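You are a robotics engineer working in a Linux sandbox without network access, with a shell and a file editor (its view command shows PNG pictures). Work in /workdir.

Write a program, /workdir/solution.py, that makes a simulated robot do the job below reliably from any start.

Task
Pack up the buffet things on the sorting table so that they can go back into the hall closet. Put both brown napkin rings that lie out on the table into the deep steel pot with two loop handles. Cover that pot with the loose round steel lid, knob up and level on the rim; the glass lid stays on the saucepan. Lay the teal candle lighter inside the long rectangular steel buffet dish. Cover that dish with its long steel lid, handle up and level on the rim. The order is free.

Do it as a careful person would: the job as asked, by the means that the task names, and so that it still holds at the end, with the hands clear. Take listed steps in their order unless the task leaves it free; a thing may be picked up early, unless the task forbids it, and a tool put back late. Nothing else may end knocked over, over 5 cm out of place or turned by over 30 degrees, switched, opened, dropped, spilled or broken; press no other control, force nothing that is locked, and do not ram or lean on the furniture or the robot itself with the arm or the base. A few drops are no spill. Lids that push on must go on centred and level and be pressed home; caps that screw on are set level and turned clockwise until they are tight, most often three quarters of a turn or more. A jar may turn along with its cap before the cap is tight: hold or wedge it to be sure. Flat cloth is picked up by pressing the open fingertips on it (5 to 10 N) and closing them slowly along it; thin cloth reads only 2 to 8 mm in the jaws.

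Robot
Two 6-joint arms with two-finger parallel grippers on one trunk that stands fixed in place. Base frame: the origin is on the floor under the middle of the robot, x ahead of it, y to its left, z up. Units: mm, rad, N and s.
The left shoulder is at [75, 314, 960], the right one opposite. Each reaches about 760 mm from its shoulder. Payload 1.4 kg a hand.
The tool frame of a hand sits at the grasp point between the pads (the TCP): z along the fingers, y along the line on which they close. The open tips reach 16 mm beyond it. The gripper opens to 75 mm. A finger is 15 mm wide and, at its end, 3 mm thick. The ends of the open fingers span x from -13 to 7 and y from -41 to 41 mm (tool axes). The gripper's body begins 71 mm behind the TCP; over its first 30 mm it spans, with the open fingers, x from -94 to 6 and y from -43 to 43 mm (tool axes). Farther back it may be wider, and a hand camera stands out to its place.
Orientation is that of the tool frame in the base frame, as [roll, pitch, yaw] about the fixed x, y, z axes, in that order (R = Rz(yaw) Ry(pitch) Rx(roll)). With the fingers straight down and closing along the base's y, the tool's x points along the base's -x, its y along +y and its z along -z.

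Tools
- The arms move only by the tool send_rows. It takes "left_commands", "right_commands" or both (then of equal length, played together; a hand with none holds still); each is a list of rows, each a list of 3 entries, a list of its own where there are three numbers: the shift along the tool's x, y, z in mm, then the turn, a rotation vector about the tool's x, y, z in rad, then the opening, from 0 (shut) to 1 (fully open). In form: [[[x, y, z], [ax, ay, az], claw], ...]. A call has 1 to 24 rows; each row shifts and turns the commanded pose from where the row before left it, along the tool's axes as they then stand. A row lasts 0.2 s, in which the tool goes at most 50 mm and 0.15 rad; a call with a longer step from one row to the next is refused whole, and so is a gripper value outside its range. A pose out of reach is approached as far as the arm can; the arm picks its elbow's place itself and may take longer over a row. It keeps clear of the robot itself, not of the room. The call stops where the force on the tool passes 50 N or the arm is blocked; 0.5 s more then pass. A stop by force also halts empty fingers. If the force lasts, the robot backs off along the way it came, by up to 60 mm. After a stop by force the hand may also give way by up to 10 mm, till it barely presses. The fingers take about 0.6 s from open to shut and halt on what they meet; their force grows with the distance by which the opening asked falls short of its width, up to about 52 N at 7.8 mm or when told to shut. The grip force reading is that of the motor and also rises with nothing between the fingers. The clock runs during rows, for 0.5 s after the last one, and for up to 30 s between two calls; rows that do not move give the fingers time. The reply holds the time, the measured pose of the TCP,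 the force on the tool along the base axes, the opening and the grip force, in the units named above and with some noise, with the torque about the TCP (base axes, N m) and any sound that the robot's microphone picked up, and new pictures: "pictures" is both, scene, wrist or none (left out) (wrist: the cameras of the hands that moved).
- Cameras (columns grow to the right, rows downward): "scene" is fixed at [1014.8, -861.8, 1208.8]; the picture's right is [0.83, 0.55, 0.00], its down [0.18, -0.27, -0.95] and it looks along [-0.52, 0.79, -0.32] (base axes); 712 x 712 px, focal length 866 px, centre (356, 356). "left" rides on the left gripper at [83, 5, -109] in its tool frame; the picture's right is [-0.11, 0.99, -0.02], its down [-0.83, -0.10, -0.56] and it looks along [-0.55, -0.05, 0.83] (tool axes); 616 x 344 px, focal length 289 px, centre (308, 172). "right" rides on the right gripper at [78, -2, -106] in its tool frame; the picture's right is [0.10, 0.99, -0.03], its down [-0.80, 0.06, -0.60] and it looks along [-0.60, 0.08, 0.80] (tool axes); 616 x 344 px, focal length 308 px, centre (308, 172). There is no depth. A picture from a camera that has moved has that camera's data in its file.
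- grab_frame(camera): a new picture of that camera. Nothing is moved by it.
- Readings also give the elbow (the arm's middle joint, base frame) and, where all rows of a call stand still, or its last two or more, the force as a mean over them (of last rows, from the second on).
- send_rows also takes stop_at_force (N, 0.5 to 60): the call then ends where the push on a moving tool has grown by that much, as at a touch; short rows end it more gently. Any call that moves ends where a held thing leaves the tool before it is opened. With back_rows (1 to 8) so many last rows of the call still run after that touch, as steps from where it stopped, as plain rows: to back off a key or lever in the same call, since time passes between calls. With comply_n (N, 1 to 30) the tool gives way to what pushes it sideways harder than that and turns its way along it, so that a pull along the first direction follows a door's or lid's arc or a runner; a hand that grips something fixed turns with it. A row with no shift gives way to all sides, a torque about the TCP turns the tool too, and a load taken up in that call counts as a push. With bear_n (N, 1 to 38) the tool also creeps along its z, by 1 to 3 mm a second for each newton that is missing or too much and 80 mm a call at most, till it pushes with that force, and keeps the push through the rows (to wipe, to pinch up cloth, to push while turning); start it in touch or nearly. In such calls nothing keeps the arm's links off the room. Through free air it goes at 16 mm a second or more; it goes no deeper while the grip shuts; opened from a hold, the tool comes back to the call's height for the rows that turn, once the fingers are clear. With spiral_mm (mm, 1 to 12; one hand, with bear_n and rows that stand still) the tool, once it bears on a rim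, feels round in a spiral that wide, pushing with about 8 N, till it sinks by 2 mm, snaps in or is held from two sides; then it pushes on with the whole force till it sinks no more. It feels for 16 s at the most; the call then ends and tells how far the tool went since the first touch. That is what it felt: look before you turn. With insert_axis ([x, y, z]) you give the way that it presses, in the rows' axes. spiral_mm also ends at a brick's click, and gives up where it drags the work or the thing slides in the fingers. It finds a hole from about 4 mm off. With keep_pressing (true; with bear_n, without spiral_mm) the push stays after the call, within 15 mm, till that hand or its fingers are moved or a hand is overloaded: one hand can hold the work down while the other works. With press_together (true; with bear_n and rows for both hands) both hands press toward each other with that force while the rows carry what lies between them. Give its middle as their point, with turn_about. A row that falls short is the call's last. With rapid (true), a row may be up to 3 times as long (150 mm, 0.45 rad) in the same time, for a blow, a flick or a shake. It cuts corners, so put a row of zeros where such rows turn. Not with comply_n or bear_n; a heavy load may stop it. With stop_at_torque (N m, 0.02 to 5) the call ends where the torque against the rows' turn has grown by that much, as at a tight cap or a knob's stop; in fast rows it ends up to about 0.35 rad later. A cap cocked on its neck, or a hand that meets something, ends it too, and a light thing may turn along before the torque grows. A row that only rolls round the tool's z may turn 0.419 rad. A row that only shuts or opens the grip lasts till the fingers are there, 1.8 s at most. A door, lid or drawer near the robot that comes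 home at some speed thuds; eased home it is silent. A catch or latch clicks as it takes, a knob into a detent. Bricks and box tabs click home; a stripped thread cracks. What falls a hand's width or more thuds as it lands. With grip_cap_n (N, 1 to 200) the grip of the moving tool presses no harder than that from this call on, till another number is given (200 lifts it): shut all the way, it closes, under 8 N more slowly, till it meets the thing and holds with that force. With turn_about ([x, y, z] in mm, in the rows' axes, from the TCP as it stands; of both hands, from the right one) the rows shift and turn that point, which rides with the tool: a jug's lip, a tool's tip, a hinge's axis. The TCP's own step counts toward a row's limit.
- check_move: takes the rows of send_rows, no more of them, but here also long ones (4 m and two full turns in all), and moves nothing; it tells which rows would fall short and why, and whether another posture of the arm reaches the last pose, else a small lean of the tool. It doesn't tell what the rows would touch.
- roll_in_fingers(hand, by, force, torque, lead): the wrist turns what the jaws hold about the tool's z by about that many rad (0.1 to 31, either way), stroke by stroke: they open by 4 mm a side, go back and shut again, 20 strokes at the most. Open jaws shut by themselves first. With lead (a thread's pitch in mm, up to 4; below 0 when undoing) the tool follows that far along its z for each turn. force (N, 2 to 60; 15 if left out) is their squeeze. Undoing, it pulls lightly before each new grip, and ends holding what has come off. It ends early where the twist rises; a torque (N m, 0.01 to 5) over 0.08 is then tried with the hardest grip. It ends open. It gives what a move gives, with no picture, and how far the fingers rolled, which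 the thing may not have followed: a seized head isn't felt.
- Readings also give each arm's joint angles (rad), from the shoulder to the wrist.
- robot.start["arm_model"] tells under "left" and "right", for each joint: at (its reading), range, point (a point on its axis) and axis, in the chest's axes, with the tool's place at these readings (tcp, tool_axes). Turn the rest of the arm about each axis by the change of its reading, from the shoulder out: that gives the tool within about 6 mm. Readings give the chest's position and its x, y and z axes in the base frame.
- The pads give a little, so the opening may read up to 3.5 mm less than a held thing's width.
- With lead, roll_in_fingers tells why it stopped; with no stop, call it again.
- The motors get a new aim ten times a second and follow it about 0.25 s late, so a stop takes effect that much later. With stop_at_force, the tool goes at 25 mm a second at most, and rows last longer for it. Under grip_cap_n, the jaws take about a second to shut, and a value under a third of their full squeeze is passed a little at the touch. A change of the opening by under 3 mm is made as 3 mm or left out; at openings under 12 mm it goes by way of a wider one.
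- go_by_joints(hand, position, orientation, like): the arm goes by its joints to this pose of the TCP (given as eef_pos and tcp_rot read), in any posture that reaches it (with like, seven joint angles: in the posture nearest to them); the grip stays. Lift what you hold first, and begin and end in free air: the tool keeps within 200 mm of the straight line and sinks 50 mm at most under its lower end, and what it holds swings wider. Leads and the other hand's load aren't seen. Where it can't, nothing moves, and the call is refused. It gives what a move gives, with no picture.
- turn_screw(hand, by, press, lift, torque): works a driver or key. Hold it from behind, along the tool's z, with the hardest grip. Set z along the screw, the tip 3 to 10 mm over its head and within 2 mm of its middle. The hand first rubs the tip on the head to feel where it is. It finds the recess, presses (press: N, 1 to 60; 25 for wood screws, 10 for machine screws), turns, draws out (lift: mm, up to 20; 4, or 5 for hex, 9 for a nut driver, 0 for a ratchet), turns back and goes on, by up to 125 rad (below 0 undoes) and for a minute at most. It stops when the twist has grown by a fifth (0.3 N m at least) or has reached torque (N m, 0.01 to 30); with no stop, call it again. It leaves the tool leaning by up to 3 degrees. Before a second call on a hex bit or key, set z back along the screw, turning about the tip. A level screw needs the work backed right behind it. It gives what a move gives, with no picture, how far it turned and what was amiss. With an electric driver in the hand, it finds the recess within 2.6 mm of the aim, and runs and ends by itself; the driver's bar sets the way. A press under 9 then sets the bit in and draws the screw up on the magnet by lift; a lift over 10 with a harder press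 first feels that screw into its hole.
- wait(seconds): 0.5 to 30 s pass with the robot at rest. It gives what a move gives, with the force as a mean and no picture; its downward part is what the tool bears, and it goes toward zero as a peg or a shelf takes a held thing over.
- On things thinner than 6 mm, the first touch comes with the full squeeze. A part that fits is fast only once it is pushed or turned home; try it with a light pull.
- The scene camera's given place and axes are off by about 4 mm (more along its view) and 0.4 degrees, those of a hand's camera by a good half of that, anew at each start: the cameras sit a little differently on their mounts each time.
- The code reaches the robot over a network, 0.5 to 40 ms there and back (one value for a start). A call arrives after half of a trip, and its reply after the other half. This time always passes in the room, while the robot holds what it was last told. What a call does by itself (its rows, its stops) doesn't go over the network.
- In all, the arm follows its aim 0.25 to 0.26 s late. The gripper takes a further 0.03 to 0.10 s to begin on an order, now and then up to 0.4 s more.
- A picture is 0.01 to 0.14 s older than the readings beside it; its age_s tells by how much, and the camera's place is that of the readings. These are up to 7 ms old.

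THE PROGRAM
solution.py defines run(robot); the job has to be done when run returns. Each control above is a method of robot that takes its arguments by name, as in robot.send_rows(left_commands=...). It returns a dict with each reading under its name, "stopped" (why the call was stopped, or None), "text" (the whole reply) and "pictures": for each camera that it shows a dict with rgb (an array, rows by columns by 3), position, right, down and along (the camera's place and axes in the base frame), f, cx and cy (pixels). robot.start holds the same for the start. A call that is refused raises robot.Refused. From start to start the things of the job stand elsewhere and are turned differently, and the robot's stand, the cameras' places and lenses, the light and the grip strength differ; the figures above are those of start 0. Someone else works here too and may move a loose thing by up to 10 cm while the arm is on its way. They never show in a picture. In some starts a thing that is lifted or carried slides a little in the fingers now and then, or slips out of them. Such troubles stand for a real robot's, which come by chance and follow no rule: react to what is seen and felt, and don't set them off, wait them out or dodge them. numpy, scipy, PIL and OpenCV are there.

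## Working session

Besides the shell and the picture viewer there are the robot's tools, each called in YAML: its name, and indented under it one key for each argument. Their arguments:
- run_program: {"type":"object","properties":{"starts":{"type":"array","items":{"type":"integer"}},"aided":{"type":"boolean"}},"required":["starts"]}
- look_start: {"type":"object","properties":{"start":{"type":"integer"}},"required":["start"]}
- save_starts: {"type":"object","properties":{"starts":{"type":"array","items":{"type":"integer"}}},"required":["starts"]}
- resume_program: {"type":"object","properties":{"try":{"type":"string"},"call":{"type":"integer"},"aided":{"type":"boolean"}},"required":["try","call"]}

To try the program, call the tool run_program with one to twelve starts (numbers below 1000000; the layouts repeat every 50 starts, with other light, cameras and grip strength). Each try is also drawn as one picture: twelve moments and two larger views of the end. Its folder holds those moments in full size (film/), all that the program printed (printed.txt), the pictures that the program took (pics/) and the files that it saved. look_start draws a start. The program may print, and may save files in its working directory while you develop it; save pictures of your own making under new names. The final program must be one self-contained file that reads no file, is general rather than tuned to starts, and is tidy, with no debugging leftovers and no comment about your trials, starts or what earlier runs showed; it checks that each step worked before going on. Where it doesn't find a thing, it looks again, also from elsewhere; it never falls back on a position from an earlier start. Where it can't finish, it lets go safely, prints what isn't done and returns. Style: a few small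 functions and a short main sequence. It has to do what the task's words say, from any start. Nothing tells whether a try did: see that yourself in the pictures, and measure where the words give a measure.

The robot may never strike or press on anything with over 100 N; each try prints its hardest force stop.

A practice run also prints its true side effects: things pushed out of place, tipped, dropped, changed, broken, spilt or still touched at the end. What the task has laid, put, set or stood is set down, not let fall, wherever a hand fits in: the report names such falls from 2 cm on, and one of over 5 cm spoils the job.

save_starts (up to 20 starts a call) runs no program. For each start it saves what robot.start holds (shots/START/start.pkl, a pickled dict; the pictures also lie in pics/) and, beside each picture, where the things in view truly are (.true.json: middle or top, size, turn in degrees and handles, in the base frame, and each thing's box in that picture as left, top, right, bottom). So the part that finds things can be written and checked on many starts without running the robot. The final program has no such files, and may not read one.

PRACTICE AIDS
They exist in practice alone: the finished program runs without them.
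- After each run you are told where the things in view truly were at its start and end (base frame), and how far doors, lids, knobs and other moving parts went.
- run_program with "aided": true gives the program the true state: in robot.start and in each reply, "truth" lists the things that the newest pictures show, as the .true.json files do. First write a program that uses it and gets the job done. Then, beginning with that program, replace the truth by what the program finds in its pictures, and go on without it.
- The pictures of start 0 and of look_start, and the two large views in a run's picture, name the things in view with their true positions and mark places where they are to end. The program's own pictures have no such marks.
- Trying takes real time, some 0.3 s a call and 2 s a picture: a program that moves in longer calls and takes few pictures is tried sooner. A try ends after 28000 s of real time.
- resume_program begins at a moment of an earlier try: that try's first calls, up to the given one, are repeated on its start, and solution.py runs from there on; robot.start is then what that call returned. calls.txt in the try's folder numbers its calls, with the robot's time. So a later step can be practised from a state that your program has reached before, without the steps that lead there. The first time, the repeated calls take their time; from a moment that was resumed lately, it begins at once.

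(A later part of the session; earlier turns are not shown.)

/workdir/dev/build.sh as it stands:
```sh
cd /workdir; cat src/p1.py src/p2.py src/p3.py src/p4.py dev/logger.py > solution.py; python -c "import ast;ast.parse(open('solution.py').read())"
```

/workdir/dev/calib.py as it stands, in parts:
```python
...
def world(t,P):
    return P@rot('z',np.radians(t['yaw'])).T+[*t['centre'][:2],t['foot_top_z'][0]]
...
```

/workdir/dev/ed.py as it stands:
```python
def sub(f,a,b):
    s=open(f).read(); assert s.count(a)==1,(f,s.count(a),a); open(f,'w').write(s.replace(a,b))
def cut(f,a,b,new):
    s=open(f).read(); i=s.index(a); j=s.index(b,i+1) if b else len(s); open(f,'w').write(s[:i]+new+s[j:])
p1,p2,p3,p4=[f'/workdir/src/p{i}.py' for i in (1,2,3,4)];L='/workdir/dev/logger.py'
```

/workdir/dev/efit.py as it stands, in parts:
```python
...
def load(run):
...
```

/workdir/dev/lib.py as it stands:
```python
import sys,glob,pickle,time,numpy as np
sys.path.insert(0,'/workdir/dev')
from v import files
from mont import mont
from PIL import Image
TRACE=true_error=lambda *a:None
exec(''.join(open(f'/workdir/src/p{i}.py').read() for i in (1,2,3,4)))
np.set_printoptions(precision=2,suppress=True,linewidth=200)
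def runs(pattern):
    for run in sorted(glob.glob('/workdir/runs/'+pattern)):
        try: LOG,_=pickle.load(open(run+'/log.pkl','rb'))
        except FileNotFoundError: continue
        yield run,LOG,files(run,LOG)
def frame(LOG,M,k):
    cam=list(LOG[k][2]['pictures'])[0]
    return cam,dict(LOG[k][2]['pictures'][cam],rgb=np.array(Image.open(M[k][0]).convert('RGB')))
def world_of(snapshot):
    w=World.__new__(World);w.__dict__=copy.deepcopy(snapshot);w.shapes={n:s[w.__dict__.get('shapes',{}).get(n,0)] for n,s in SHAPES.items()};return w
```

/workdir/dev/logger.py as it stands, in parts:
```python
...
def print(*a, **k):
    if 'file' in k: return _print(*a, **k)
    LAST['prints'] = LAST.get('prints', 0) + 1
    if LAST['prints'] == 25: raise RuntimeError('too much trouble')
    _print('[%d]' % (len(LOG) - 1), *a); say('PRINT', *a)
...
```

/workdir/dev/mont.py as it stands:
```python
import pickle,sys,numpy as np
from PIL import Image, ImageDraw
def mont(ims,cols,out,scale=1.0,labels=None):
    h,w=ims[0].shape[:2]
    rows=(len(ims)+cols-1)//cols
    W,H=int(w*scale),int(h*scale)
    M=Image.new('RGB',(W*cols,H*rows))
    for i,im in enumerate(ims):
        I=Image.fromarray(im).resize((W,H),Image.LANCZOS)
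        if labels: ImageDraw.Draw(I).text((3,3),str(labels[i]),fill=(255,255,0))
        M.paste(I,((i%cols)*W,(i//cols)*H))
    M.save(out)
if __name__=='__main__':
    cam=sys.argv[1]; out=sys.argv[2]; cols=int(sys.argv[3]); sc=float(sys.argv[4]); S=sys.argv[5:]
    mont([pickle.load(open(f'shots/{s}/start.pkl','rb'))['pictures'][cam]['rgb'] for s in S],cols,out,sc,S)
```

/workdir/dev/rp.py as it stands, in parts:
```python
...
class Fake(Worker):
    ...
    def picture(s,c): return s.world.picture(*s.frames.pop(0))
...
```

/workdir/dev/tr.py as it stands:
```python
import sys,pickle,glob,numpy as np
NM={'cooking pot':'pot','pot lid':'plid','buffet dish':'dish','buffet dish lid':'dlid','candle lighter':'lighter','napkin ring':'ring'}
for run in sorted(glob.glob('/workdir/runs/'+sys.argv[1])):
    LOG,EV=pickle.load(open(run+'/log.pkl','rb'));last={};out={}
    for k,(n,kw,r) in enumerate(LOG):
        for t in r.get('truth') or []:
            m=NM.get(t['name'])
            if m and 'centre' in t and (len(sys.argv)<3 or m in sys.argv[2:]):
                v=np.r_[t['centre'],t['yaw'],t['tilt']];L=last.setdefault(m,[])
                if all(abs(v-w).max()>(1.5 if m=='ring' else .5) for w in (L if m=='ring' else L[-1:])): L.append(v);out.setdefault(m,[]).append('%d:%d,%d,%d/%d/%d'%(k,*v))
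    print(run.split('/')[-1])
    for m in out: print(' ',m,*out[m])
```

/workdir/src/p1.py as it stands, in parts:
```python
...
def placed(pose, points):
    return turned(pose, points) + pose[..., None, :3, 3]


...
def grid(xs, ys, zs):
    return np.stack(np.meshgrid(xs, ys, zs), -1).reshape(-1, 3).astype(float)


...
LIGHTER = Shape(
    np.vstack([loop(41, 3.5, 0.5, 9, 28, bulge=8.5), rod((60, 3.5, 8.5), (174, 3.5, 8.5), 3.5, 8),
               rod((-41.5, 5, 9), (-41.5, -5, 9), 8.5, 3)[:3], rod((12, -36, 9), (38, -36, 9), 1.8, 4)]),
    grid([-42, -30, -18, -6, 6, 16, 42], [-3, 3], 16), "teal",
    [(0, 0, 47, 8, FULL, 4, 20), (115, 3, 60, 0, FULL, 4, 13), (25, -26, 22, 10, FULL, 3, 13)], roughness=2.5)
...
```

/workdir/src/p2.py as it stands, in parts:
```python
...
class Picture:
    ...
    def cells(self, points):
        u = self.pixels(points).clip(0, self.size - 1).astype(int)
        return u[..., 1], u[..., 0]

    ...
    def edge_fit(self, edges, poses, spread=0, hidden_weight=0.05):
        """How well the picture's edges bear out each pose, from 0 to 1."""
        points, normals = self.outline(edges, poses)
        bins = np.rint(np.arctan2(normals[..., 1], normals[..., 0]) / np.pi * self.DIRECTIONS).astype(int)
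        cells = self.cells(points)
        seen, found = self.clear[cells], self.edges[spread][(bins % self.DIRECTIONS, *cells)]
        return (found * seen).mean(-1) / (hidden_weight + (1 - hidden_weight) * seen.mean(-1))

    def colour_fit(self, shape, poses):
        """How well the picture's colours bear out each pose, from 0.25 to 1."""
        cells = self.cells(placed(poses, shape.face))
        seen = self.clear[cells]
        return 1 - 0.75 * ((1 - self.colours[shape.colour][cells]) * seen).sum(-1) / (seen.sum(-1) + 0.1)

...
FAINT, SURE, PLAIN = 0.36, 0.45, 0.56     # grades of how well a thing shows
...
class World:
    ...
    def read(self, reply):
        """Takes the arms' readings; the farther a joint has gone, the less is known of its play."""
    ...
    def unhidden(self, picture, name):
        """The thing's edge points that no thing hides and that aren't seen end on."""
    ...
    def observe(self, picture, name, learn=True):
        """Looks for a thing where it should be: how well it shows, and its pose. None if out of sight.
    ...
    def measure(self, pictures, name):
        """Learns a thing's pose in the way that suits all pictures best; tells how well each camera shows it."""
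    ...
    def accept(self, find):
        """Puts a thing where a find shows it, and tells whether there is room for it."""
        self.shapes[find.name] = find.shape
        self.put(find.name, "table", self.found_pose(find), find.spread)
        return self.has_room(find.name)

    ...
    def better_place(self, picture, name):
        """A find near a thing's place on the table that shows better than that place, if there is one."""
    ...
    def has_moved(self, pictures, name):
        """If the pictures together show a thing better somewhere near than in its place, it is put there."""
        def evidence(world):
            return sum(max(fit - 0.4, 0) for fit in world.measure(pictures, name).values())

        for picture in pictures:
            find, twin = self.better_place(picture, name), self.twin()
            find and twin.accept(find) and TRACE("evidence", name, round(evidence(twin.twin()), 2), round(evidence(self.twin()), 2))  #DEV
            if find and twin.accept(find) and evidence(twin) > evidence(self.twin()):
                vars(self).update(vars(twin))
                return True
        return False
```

```bash
cd /workdir && python dev/tr.py '016_start10[27]' lighter | cut -c1-700; python dev/tr.py '016_start104' ring| cut -c1-900; python dev/tr.py '016_start113' ring| cut -c1-900; 
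cat > dev/fin.py <<'E'
"""last true pose of rings and lighter relative to their containers; hardest forces; plan costs"""
import sys,pickle,glob,re,numpy as np
for run in sorted(glob.glob('/workdir/runs/'+sys.argv[1])):
    LOG,EV=pickle.load(open(run+'/log.pkl','rb'));T={};F=0
    for k,(n,kw,r) in enumerate(LOG):
        N={}
        for t in r.get('truth') or []:
            if 'centre' in t: N.setdefault(t['name'],[]).append(t)
        if len(N.get('napkin ring',[]))==1: del N['napkin ring']
        T.update(N)
        if n=='send_rows': F=max(F,*(np.linalg.norm(r[h+'_contact_force']) for h in('left','right')))
    o=[]
    for a,b in(('napkin ring','cooking pot'),('candle lighter','buffet dish')):
        for t in T.get(a,[]): o.append('%s/%d'%(np.int32(np.subtract(t['centre'],T[b][0]['centre'])),t['tilt']))
    tr=open(run+'/trace.txt').read()
    print(run[-12:],*o,'lid tilts',[T[n][0]['tilt'] for n in('pot lid','buffet dish lid') if n in T],'F %.0f'%F,'transfer',max(map(float,re.findall(r'transfer .* ([\d.]+)',tr))),'route',max(map(float,re.findall(r'route \w+ ([\d.]+)',tr))))
E
python dev/fin.py '01[56]_start*'; awk -F'[][ ]' '$2>=276' runs/016_start104/trace.txt | grep -v "sent\|miss\|route" | cut -c1-150;  python dev/v.py 016_start104 283-284 293-294 016_start107 140 016_start113 101
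```

```text
016_start102
  lighter 0:532,-227,814/162/0 148:534,-228,814/162/0 149:529,-229,814/162/0 171:528,-233,814/162/0 172:526,-233,845/162/1 176:514,-106,906/176/9 180:523,-78,835/175/4 181:517,-79,819/175/3 182:519,-78,819/175/4 183:519,-78,819/175/3 184:519,-79,818/175/0
016_start107
  lighter 0:483,-236,806/2/0 165:483,-236,806/3/0 166:482,-235,838/3/1 170:539,-127,908/1/4 174:555,-114,830/1/1 175:553,-116,820/1/1 176:555,-115,810/1/1 177:555,-114,810/1/1 178:555,-115,810/1/0
016_start104
  ring 0:479,270,824/-108/0 0:640,305,824/24/0 63:644,307,826/30/6 64:640,307,853/30/6 68:571,186,991/-61/28 69:570,138,968/-78/33 73:547,144,902/-41/12 74:521,133,862/-18/18 75:518,135,846/-18/20 76:519,134,835/-19/20 78:519,134,828/-18/0 105:483,274,826/-95/7 106:478,264,824/-110/0 128:480,265,824/-106/2 129:477,266,854/-106/1 133:494,168,989/167/5 134:531,137,974/123/5 138:577,152,869/126/23 139:577,153,860/127/23 140:579,157,849/127/23 141:580,156,836/127/24 143:585,164,828/151/0
016_start113
  ring 0:446,237,813/-93/0 0:541,230,813/-124/0 68:544,229,815/-115/6 69:540,229,842/-115/7 73:495,124,964/-90/11 77:498,75,840/-89/9 78:496,73,828/-90/10 79:498,74,821/-90/10 81:498,69,817/-90/0 100:516,220,813/-88/0 128:517,219,815/-83/6 129:515,219,842/-83/6 133:488,131,986/-169/18 134:494,128,973/-169/18 138:512,129,849/-137/21 139:511,132,840/-136/21 140:512,132,827/-136/22 142:520,131,817/-149/0
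/015_start56 [ 21 -36 -44]/180 [-21  10 -44]/0 [  3  -6 -18]/0 lid tilts [2, 0] F 15 transfer 17.9 route 3.2
/015_start58 [ 19 -26 -41]/180 [-36  13 -41]/0 [ -6 -26 -19]/0 lid tilts [0, 0] F 14 transfer 10.5 route 4.0
/015_start59 [ 45   5 -44]/0 [-12 -24 -44]/0 [ -5 -16 -19]/0 lid tilts [2, 0] F 15 transfer 7.8 route 2.9
/015_start60 [ 28   1 -43]/180 [-32  19 -43]/0 [ -6  16 -19]/0 lid tilts [0, 0] F 18 transfer 9.7 route 3.2
/015_start62 [ 29  20 -44]/180 [-18 -18 -44]/0 [-16 -21 -18]/0 lid tilts [2, 0] F 15 transfer 12.4 route 4.1
/015_start65 [-28 -34 -44]/180 [ 26   8 -44]/0 [-11 -18 -19]/0 lid tilts [2, 0] F 14 transfer 14.0 route 4.9
016_start102 [-39  13 -43]/180 [ 17 -17 -43]/0 [ -5  11 -18]/0 lid tilts [2, 0] F 14 transfer 10.8 route 7.1
016_start103 [ 18   8 -43]/0 [-43  -7 -43]/0 [ -8 -27 -19]/0 lid tilts [0, 0] F 15 transfer 10.7 route 3.0
016_start104 [ 30  30 -42]/0 [-36   0 -42]/0 [  8 -12 -18]/0 lid tilts [2, 0] F 14 transfer 16.1 route 3.3
016_start105 [ 25  10 -43]/0 [-37  10 -43]/0 [ -5 -27 -18]/0 lid tilts [2, 0] F 15 transfer 13.3 route 3.3
016_start107 [ -9  18 -43]/0 [ 11 -41 -43]/0 [ 16 -11 -18]/0 lid tilts [2, 0] F 12 transfer 23.2 route 4.4
016_start111 [ 11  23 -43]/0 [-21 -35 -43]/0 [ -8 -18 -18]/0 lid tilts [0, 0] F 17 transfer 21.1 route 5.1
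016_start113 [ 14  19 -42]/0 [ -9 -42 -42]/0 [  1  -7 -19]/0 lid tilts [0, 0] F 16 transfer 11.6 route 5.3
016_start118 [ 10  38 -42]/0 [-20 -18 -42]/0 [ 13 -16 -18]/0 lid tilts [2, 0] F 16 transfer 9.8 route 3.6
[280 504s]    chk left pot like 0.68 surprise 2.0
[280 504s]    chk scene pot like 0.35 surprise 0.6
[280 504s] better scene pot 0.35 0.46 True
[280 504s]    measure pot {'left': 0.62, 'scene': 0.42} [0.99, 0.9, 1.01, 1.01] [4.9, 1.6]
[280 504s]    measure pot {'left': 0.68, 'scene': 0.33} [1.12, 1.12, 1.07, 1.12] [2.0, 1.0]
[280 504s] evidence pot 0.23 0.28
[280 504s]    measure pot {'left': 0.62, 'scene': 0.41} [1.06, 1.04, 1.0, 1.01] [5.6, 1.6]
[280 504s]    measure pot {'scene': 0.51, 'left': 0.7} [1.12, 1.12, 1.07, 1.15] [1.4, 6.2]
[280 504s]    measure pot {'scene': 0.37, 'left': 0.7} [1.12, 1.14, 1.07, 1.13] [1.5, 1.5]
[280 504s]    measure pot lid {'left': 0.79, 'scene': 0.65} [1.43] [1.6, 0.3]
[280 504s] LOOK pot lid True  true-est [ 5.1 -0.2 -2.7] yaw 80.0 tilt 2/2.0
[280 504s] placed pot lid [  1.3   0.4 120.8] tilt 1.9 yaw -16.9
[284 514s]    chk scene pot like 0.33 surprise 0.2
[284 514s] better scene pot 0.33 0.47 True
[284 514s]    measure pot {'scene': 0.47} [0.46, 0.45, 0.4, 0.39] [0.1]
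[284 514s]    measure pot {'scene': 0.33} [0.44, 0.44, 0.44, 0.42] [0.8]
[284 514s] evidence pot 0.07 0
[284 514s]    measure pot {'scene': 0.48} [0.44, 0.47, 0.4, 0.39] [0.1]
[284 514s]    measure pot {'scene': 0.33} [0.44, 0.44, 0.42, 0.42] [0.9]
[284 514s] PRINT moved pot  true-est [ 9.4 14.2 -2.5] yaw -16.2 tilt 0/0.0
[287 516s]    chk scene pot like 0.56 surprise 0.1
[287 516s]    chk right dish like 0.81 surprise 1.1
[287 516s]    measure dish {'right': 0.81} [0.8] [1.1]
[287 516s]    measure dish lid {'scene': 0.5, 'right': 0.8} [1.25, 1.29, 1.22, 1.21] [1.5, 2.7]
[287 516s] LOOK dish lid True  true-est [ 5.2 -0.8 -3.6] yaw -0.2 tilt 0/1.2
[287 516s] placed dish lid [-0.2 -0.6 65.6] tilt 1.2 yaw -0.1
[291 526s]    chk left pot like 0.46 surprise 11.9
[291 526s] better left pot 0.42 0.49 True
[291 526s]    measure pot {'scene': 0.45, 'left': 0.59} [0.93, 1.03, 0.87, 0.97] [0.8, 11.4]
[291 526s]    measure pot {'left': 0.37, 'scene': 0.57} [1.01, 1.01, 0.96, 0.93] [15.8, 0.0]
[291 526s] evidence pot 0.24 0.17
[291 526s]    measure pot {'scene': 0.45, 'left': 0.59} [0.95, 1.04, 0.86, 0.87] [0.4, 8.5]
[291 526s]    measure pot {'left': 0.45, 'scene': 0.57} [1.01, 1.0, 0.89, 0.93] [9.8, 0.1]
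[291 526s] PRINT moved pot  true-est [ 1.   3.8 -3.2] yaw -0.6 tilt 0/0.0
[294 532s]    chk scene pot like 0.44 surprise 0.4
[294 532s] better scene pot 0.43 0.46 True
[294 532s]    measure pot {'scene': 0.45} [0.44, 0.44, 0.4, 0.39] [0.1]
[294 532s]    measure pot {'scene': 0.46} [0.44, 0.45, 0.4, 0.4] [0.4]
[294 532s] evidence pot 0.05 0.06
[294 532s]    measure pot {'scene': 0.46} [0.45, 0.45, 0.4, 0.41] [0.3]
[294 532s]    measure pot {'scene': 0.46} [0.44, 0.45, 0.4, 0.4] [0.4]
[294 532s] PRINT moved pot  true-est [ 2.3 11.7 -2.8] yaw -10.8 tilt 0/0.0
[298 540s]    chk left pot like 0.52 surprise 17.7
[298 540s] better left pot 0.42 0.46 True
[298 540s]    measure pot {'left': 0.46, 'scene': 0.4} [0.9, 0.9, 0.84, 0.85] [0.4, 2.3]
[298 540s]    measure pot {'left': 0.49, 'scene': 0.52} [1.0, 0.97, 0.88, 0.91] [9.0, 0.9]
[298 540s] evidence pot 0.06 0.21
[298 540s]    measure pot {'left': 0.46, 'scene': 0.4} [0.9, 0.89, 0.86, 0.84] [0.2, 2.2]
[298 540s]    measure pot {'scene': 0.53, 'left': 0.46} [0.97, 0.97, 0.89, 0.91] [0.1, 12.3]
[298 540s]    chk scene pot like 0.53 surprise 0.6
[298 540s]    measure pot {'left': 0.49, 'scene': 0.52} [1.0, 0.97, 0.9, 0.93] [9.1, 1.0]
[298 540s]    measure pot lid {'left': 0.79, 'scene': 0.62} [1.4] [1.5, 2.0]
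[298 540s] LOOK pot lid True  true-est [ 3.   2.4 -3.7] yaw 74.7 tilt 2/2.4
[298 540s] placed pot lid [  2.1  -1.4 120.9] tilt 2.5 yaw -16.9
[299 547s] PRINT All packed.
[299 547s] PRINT cpu 117 mem 470
```

View /workdir/dev/m1.png

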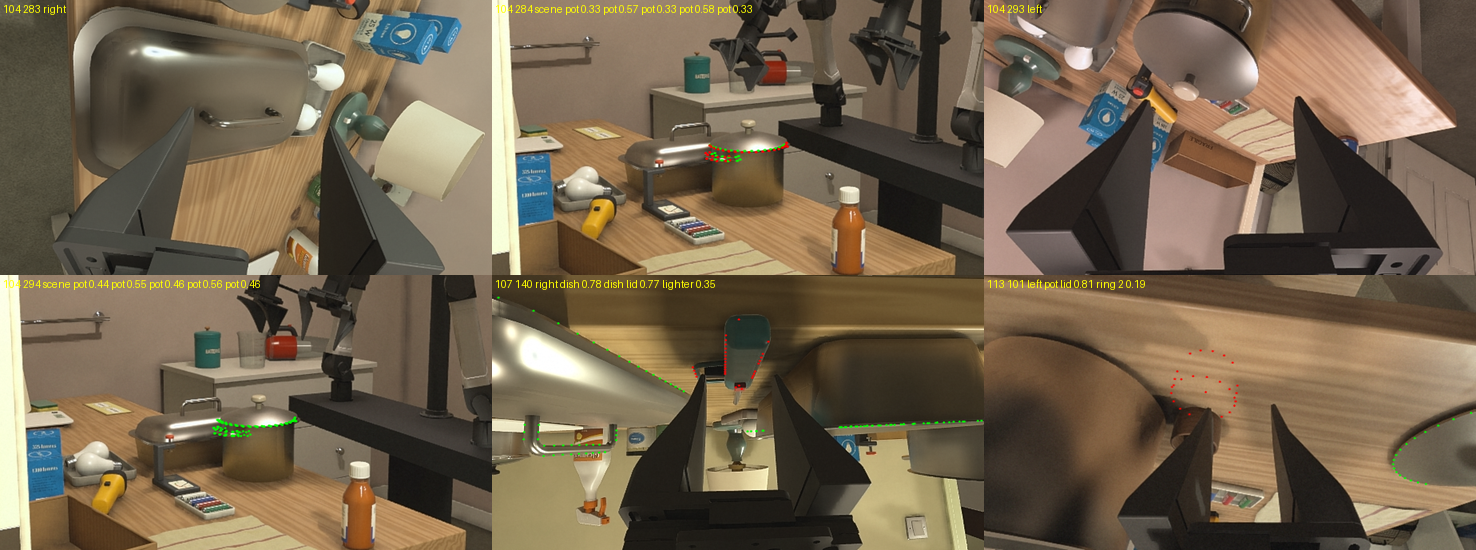

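```bash
cd /workdir && awk -F'[][ ]' '$2>=147 && $2<=150' runs/016_start102/trace.txt | grep "sent\|LOOK" | cut -c1-230; awk -F'[][ ]' '$2>=104 && $2<=106' runs/016_start104/trace.txt | grep "sent\|LOOK" | cut -c1-230; cd dev; python - <<'E'
from lib import *
for run,LOG,M in runs('01[156]_start*'):
    o=[]
    for _,k,cams,needed,snap in [s for s in pickle.load(open(run+'/story.pkl','rb')) if s[0]=='look' and s[3]==('lighter',)]:
        w=world_of(snap);P=w.picture(*frame(LOG,M,k));fit,p=w.observe(P,'lighter',learn=False)
        if fit is not None: o.append('%d:%.2f/%.2f/%d'%(k,fit,P.colour_fit(LIGHTER,p),len(w.unhidden(P,'lighter'))))
    print(run[-3:],*o)
E
```

```text
[147 275s] LOOK lighter True  true-est [ 1.5 -0.7 -3.7] yaw -0.4 tilt 0/0.0
[148 278s] sent right [513.6, -239.5, 822.1] lag [-3.4  0.9 -7.1] [ 0.   0.8  0.2  0.   0.2 -0.3] F [2.8, 0.6, 2.3] open 7.0 
[149 280s] sent right [512.2, -239.5, 853.2] lag [-0.  0. -0.] [0. 0. 0. 0. 0. 0.] F [-0.5, -0.3, -0.4] open 0.0 stopped in row 7 (right hand): the held thing left the tool; the commanded pose is now the measured one
[150 283s] sent left [299.7, 299.7, 1077.2] lag [ 0.3  2.  -0.5] [ 0.6  0.2 -0.   0.  -0.3 -0.7] F [0.6, -1.3, 1.9] open 74.6 
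[104 214s] LOOK ring 2 True  true-est [ 3.5 -3.8  0.7] yaw 34.6 tilt 0/0.0
[105 216s] sent left [463.5, 281.7, 833.8] lag [-3.7 -2.2 -4.5] [-0.4  0.5  0.2  0.3  0.3  0.2] F [0.5, 1.0, 1.1] open 8.0 
[106 218s] sent left [461.1, 281.7, 863.8] lag [-0.  0.  0.] [0. 0. 0. 0. 0. 0.] F [0.6, 0.6, -0.8] open 0.0 stopped in row 7 (left hand): the held thing left the tool; the commanded pose is now the measured one
t50 25:0.76/1.00/51 131:0.81/1.00/55 135:0.83/0.95/55 139:0.68/0.89/51 143:0.64/0.79/50 165:0.85/1.00/51
t51 32:0.66/0.89/54 149:0.79/1.00/54 153:0.80/1.00/54 157:0.84/0.91/55 161:0.77/0.79/54 183:0.79/1.00/55
t57 39:0.81/1.00/54 138:0.90/0.92/55 142:0.87/1.00/54 146:0.54/0.63/41 160:0.88/1.00/55 164:0.62/0.89/49 168:0.53/0.55/39 182:0.83/1.00/55 186:0.80/1.00/55 190:0.56/0.63/42 205:0.85/1.00/54 209:0.69/0.89/53 213:0.57/0.58/39 227:0.87/1.00/54 231:0.63/1.00/48 235:0.58/0.62/42 260:0.79/1.00/54
t66 39:0.74/1.00/51 128:0.85/1.00/51 132:0.79/1.00/55 136:0.82/0.97/55 140:0.67/0.64/55 161:0.74/1.00/51
t67 34:0.69/0.94/54 131:0.81/1.00/54 135:0.84/0.98/54 139:0.12/0.26/55 143:0.73/0.94/53 164:0.67/1.00/54
t69 31:0.76/1.00/54 145:0.87/1.00/54 149:0.83/1.00/55 153:0.82/0.89/55 157:0.79/0.79/53 179:0.76/1.00/54
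t56 42:0.81/1.00/54 133:0.87/1.00/54 137:0.80/1.00/54 141:0.81/0.95/55 145:0.76/0.86/54 166:0.79/1.00/54
t58 44:0.78/1.00/54 135:0.86/1.00/54 139:0.84/1.00/54 143:0.79/1.00/54 147:0.78/0.75/54 168:0.68/0.99/54
t59 36:0.82/1.00/54 136:0.90/1.00/54 140:0.86/1.00/54 144:0.80/0.89/55 148:0.75/0.68/54 169:0.76/1.00/54
t60 33:0.70/1.00/55 132:0.76/1.00/51 136:0.79/1.00/55 140:0.76/0.95/55 144:0.77/0.84/51 165:0.84/1.00/51
t62 35:0.82/1.00/54 129:0.71/0.94/54 133:0.78/1.00/54 137:0.83/0.63/54 143:0.74/0.81/55 165:0.88/1.00/54
t65 43:0.66/1.00/54 139:0.89/1.00/54 143:0.86/1.00/54 147:0.83/1.00/55 151:0.74/0.85/54 172:0.81/1.00/54
102 35:0.77/1.00/51 132:0.69/0.95/38 136:0.70/1.00/53 140:0.72/1.00/55 146:0.71/0.76/55 157:0.73/0.95/38 161:0.72/0.95/55 165:0.74/0.89/55 169:0.73/0.82/55 190:0.78/1.00/51
103 33:0.76/1.00/54 140:0.90/1.00/54 144:0.88/1.00/54 148:0.84/0.98/55 152:0.77/0.82/54 173:0.85/1.00/54
104 36:0.70/0.99/54 156:0.82/0.89/54 160:0.38/0.29/54 164:0.76/0.75/53 168:0.63/0.79/47 189:0.72/1.00/54
105 38:0.80/1.00/54 129:0.85/1.00/54 133:0.82/0.99/54 137:0.76/0.91/55 142:0.66/0.73/54 163:0.71/1.00/54
107 44:0.76/0.97/55 132:0.86/1.00/54 136:0.56/0.85/47 140:0.27/0.26/30 151:0.90/1.00/54 155:0.81/0.88/53 159:0.46/0.36/37 184:0.79/1.00/54
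111 34:0.70/1.00/54 131:0.85/1.00/54 135:0.81/1.00/54 139:0.82/1.00/54 144:0.81/1.00/54 165:0.74/1.00/55
113 37:0.80/1.00/54 155:0.83/1.00/54 159:0.84/1.00/54 163:0.81/0.87/55 167:0.69/0.73/53 188:0.84/1.00/54
118 35:0.77/1.00/54 131:0.92/1.00/54 135:0.86/1.00/54 139:0.79/0.89/55 144:0.66/0.69/53 165:0.73/1.00/54
```

```bash
cd /workdir/dev; cat > teal.py <<'E'
from lib import *
def tint(P):
    log=np.log(P.rgb+4);t=np.dstack([log.mean(2), log[..., 0] - log[..., 2], log[..., 0] - log[..., 1]])
    warm=t[(t[...,1]>.2)&(t[...,1]<1.3)];wm=warm[:,0]+np.log(warm[:,1]);return t-np.median(warm[wm>=np.quantile(wm,.88)],0)
L=[];O=[];B=[]
for run,LOG,M in runs('01[156]_start*'):
    for _,k,cams,needed,snap in [s for s in pickle.load(open(run+'/story.pkl','rb')) if s[0]=='look' and s[3]==('lighter',)]:
        if run.endswith('67') and k==139: continue
        w=world_of(snap);P=w.picture(*frame(LOG,M,k));fit,p=w.observe(P,'lighter',learn=False)
        if fit is None: continue
        t=tint(P);c=P.cells(placed(p,LIGHTER.face));v=t[c][P.clear[c]>0];L.append(v);O.append(t[P.clear>0][::400])
        if P.colour_fit(LIGHTER,p)<.6: B.append(v);print(run[-3:],k,np.median(v,0),'edge %.2f'%P.half.edge_fit(w.unhidden(P,'lighter'),p))
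pickle.dump((L,O),open('teal.pkl','wb'))
im=np.full((600,900,3),255,np.uint8);f=lambda y,r:(int(700+y*450),int(100-r*400))
for S,col in((O,(170,170,170)),(L,(0,150,150)),(B,(255,0,0))):
    for b,y,r in np.vstack(S): cv2.circle(im,f(y,r),1,col,-1)
cv2.line(im,f(0,0),f(-1.5,-1.5*.45),(0,0,0));[cv2.line(im,f(0,r),f(-1.5,r),(0,0,255)) for r in(-.17,-.4)];[cv2.line(im,f(y,.2),f(y,.1),(0,0,0)) for y in (0,-.5,-1)]
Image.fromarray(im).save('m1.png')
E
python teal.py
```

```text
t57 168 [-0.53 -0.5  -0.25] edge 0.53
t57 213 [-0.58 -0.51 -0.26] edge 0.58
104 160 [-0.92  0.33  0.5 ] edge 0.66
107 140 [-0.75 -0.24 -0.1 ] edge 0.53
107 159 [-0.76 -0.26 -0.11] edge 0.64
```

View /workdir/dev/m1.png

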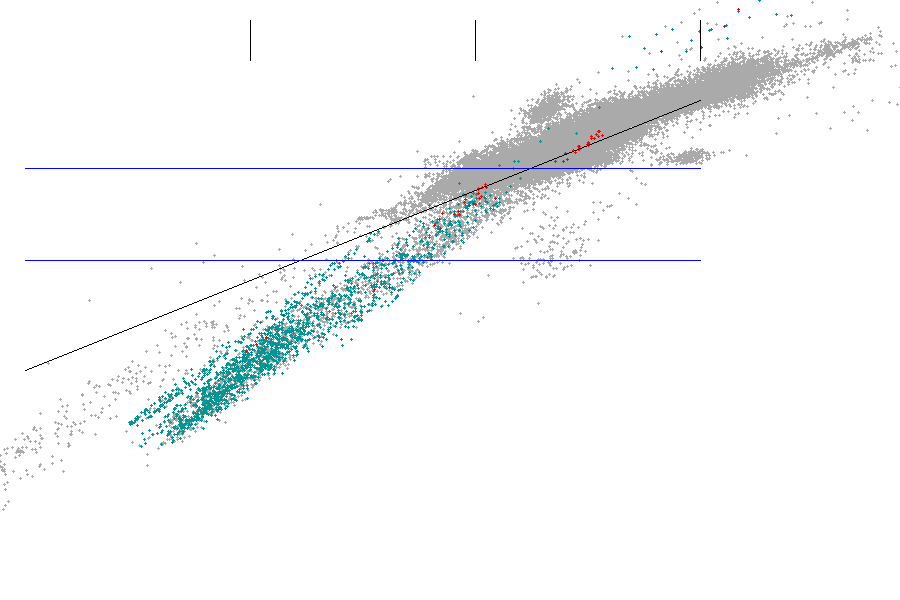

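```bash
cd /workdir/dev; python - <<'E'
from ed import *
sub(p1,'grid([-42, -30, -18, -6, 6, 16, 42], [-3, 3], 16)','grid([-48, -45, -40, -28, -14, 0, 14, 44], [-3, 3], 10)')
cut(p2,'        def evidence(world):',None,'''        def evidence(world):
            return sum(max(fit - SURE, -0.2) for fit in world.measure(pictures, name).values())

        for picture in pictures:
            find, twin = self.better_place(picture, name), self.twin()
            find and twin.accept(find) and TRACE("evidence", name, round(evidence(twin.twin()), 2), round(evidence(self.twin()), 2))  #DEV
            if find and twin.accept(find) and evidence(twin) > evidence(self) + 0.15:
                vars(self).update(vars(twin))
                return True
        return False
''')
E
export OMP_NUM_THREADS=1; (python teal.py; python rp.py '011_start[56][0179]' | grep -v "^moved") > /tmp/rp_a.txt 2>&1 &
timeout 575 python rp.py '016_start*' 2>&1 | grep -v "^moved" > /tmp/rp_b.txt; cat /tmp/rp_a.txt /tmp/rp_b.txt
```

```text
t66 140 [-1.19 -0.49 -0.23] edge 0.67
104 160 [-0.95  0.15  0.36] edge 0.66
107 140 [-0.77 -0.31 -0.14] edge 0.53
011_start50 cpu 77 {248 pot lid 0.70/-0.40} 248:the pot lid has moved(81>8)
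011_start51 cpu 141 {98 ring 2 0.54/-0.20} 98:the ring 2 has moved(47>10)
011_start57 cpu 228 {12 ring 1 0.41/0.41} {15 ring 1 0.42/0.22} 15:the ring 1 has moved(3>10) {146 lighter 0.07/0.11}
011_start67 cpu 300 {5 pot 0.30/0.30} {15 ring 1 0.33/0.20} {18 ring 1 0.24/0.25} 139:the lighter is not where it was(53>53) {143 lighter 0.19/-0.20} 143:the lighter has moved(53>32)
011_start69 cpu 356 {54 ring 1 0.45/-0.14} 54:the ring 1 has moved(51>9)
('dish lid', False) 10 xy z tilt yaw unseen: mean [1.41 1.03 0.36 0.11 0.  ] max [2.4  2.07 0.99 0.27 0.  ]
('dish lid', True) 5 xy z tilt yaw unseen: mean [0.61 0.91 0.28 0.2  0.  ] max [1.04 1.21 0.47 0.41 0.  ]
('lighter', False) 5 xy z tilt yaw unseen: mean [3.58 0.71 0.4  0.31 0.  ] max [7.02 1.35 1.06 0.8  0.  ]
('lighter', True) 10 xy z tilt yaw unseen: mean [4.86 1.45 0.99 1.11 0.  ] max [12.74  3.28  2.7   2.8   0.  ]
('pot lid', False) 10 xy z tilt yaw unseen: mean [0.91 0.44 0.61 0.   0.  ] max [1.83 1.27 1.25 0.   0.  ]
('pot lid', True) 5 xy z tilt yaw unseen: mean [1.02 0.86 0.58 0.   0.  ] max [1.69 2.09 1.04 0.   0.  ]
('ring', False) 11 xy z tilt yaw unseen: mean [1.76 1.18 0.7  0.   0.  ] max [2.96 2.08 2.88 0.   0.  ]
('ring', True) 20 xy z tilt yaw unseen: mean [4.06 2.8  2.95 0.   0.1 ] max [12.08  8.33  8.73  0.    1.  ]
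16_start102 cpu 71 {67 pot 0.51/0.58}
16_start103 cpu 141 {48 pot lid 0.45/-0.18} 48:the pot lid has moved(80>3)
16_start104 cpu 223 {14 dish 0.22/0.17} {279 pot 0.14/0.12} {283 pot -0.00/-0.10} {286 pot 0.02/-0.12} {290 pot -0.24/0.02} {293 pot 0.01/-0.09} {297 pot -0.01/0.03}
16_start105 cpu 278
16_start107 cpu 346
16_start111 cpu 406
16_start113 cpu 479 101:the ring 2 is not where it was(81>81) {111 ring 2 0.12/-0.40} 111:the ring 2 has moved(82>12)
16_start118 cpu 538 {192 pot 0.56/0.60}
('dish lid', False) 17 xy z tilt yaw unseen: mean [1.81 0.9  0.87 0.32 0.  ] max [3.64 1.68 2.48 1.08 0.  ]
('dish lid', True) 9 xy z tilt yaw unseen: mean [1.06 0.8  0.58 0.56 0.  ] max [1.87 1.93 1.44 1.54 0.  ]
('lighter', False) 8 xy z tilt yaw unseen: mean [3.32 0.85 0.28 0.61 0.  ] max [7.28 1.48 0.62 1.36 0.  ]
('lighter', True) 16 xy z tilt yaw unseen: mean [4.09 1.48 1.37 0.66 0.06] max [10.58  3.14  3.2   1.59  1.  ]
('pot lid', False) 18 xy z tilt yaw unseen: mean [0.86 0.63 0.37 0.   0.  ] max [2.57 1.34 1.38 0.   0.  ]
('pot lid', True) 8 xy z tilt yaw unseen: mean [1.17 0.64 0.32 0.   0.  ] max [1.75 1.1  0.75 0.   0.  ]
('ring', False) 16 xy z tilt yaw unseen: mean [1.77 1.24 0.66 0.   0.  ] max [3.94 2.13 2.04 0.   0.  ]
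('ring', True) 32 xy z tilt yaw unseen: mean [2.32 1.33 2.47 0.   0.22] max [6.72 3.61 6.58 0.   1.  ]
```

```bash
cd /workdir && sh dev/build.sh && rm -rf src_v4 && cp -r src src_v4 && df -h . | tail -1
```

```text
/dev/vda        252G  5.4G   76G   7% /
```

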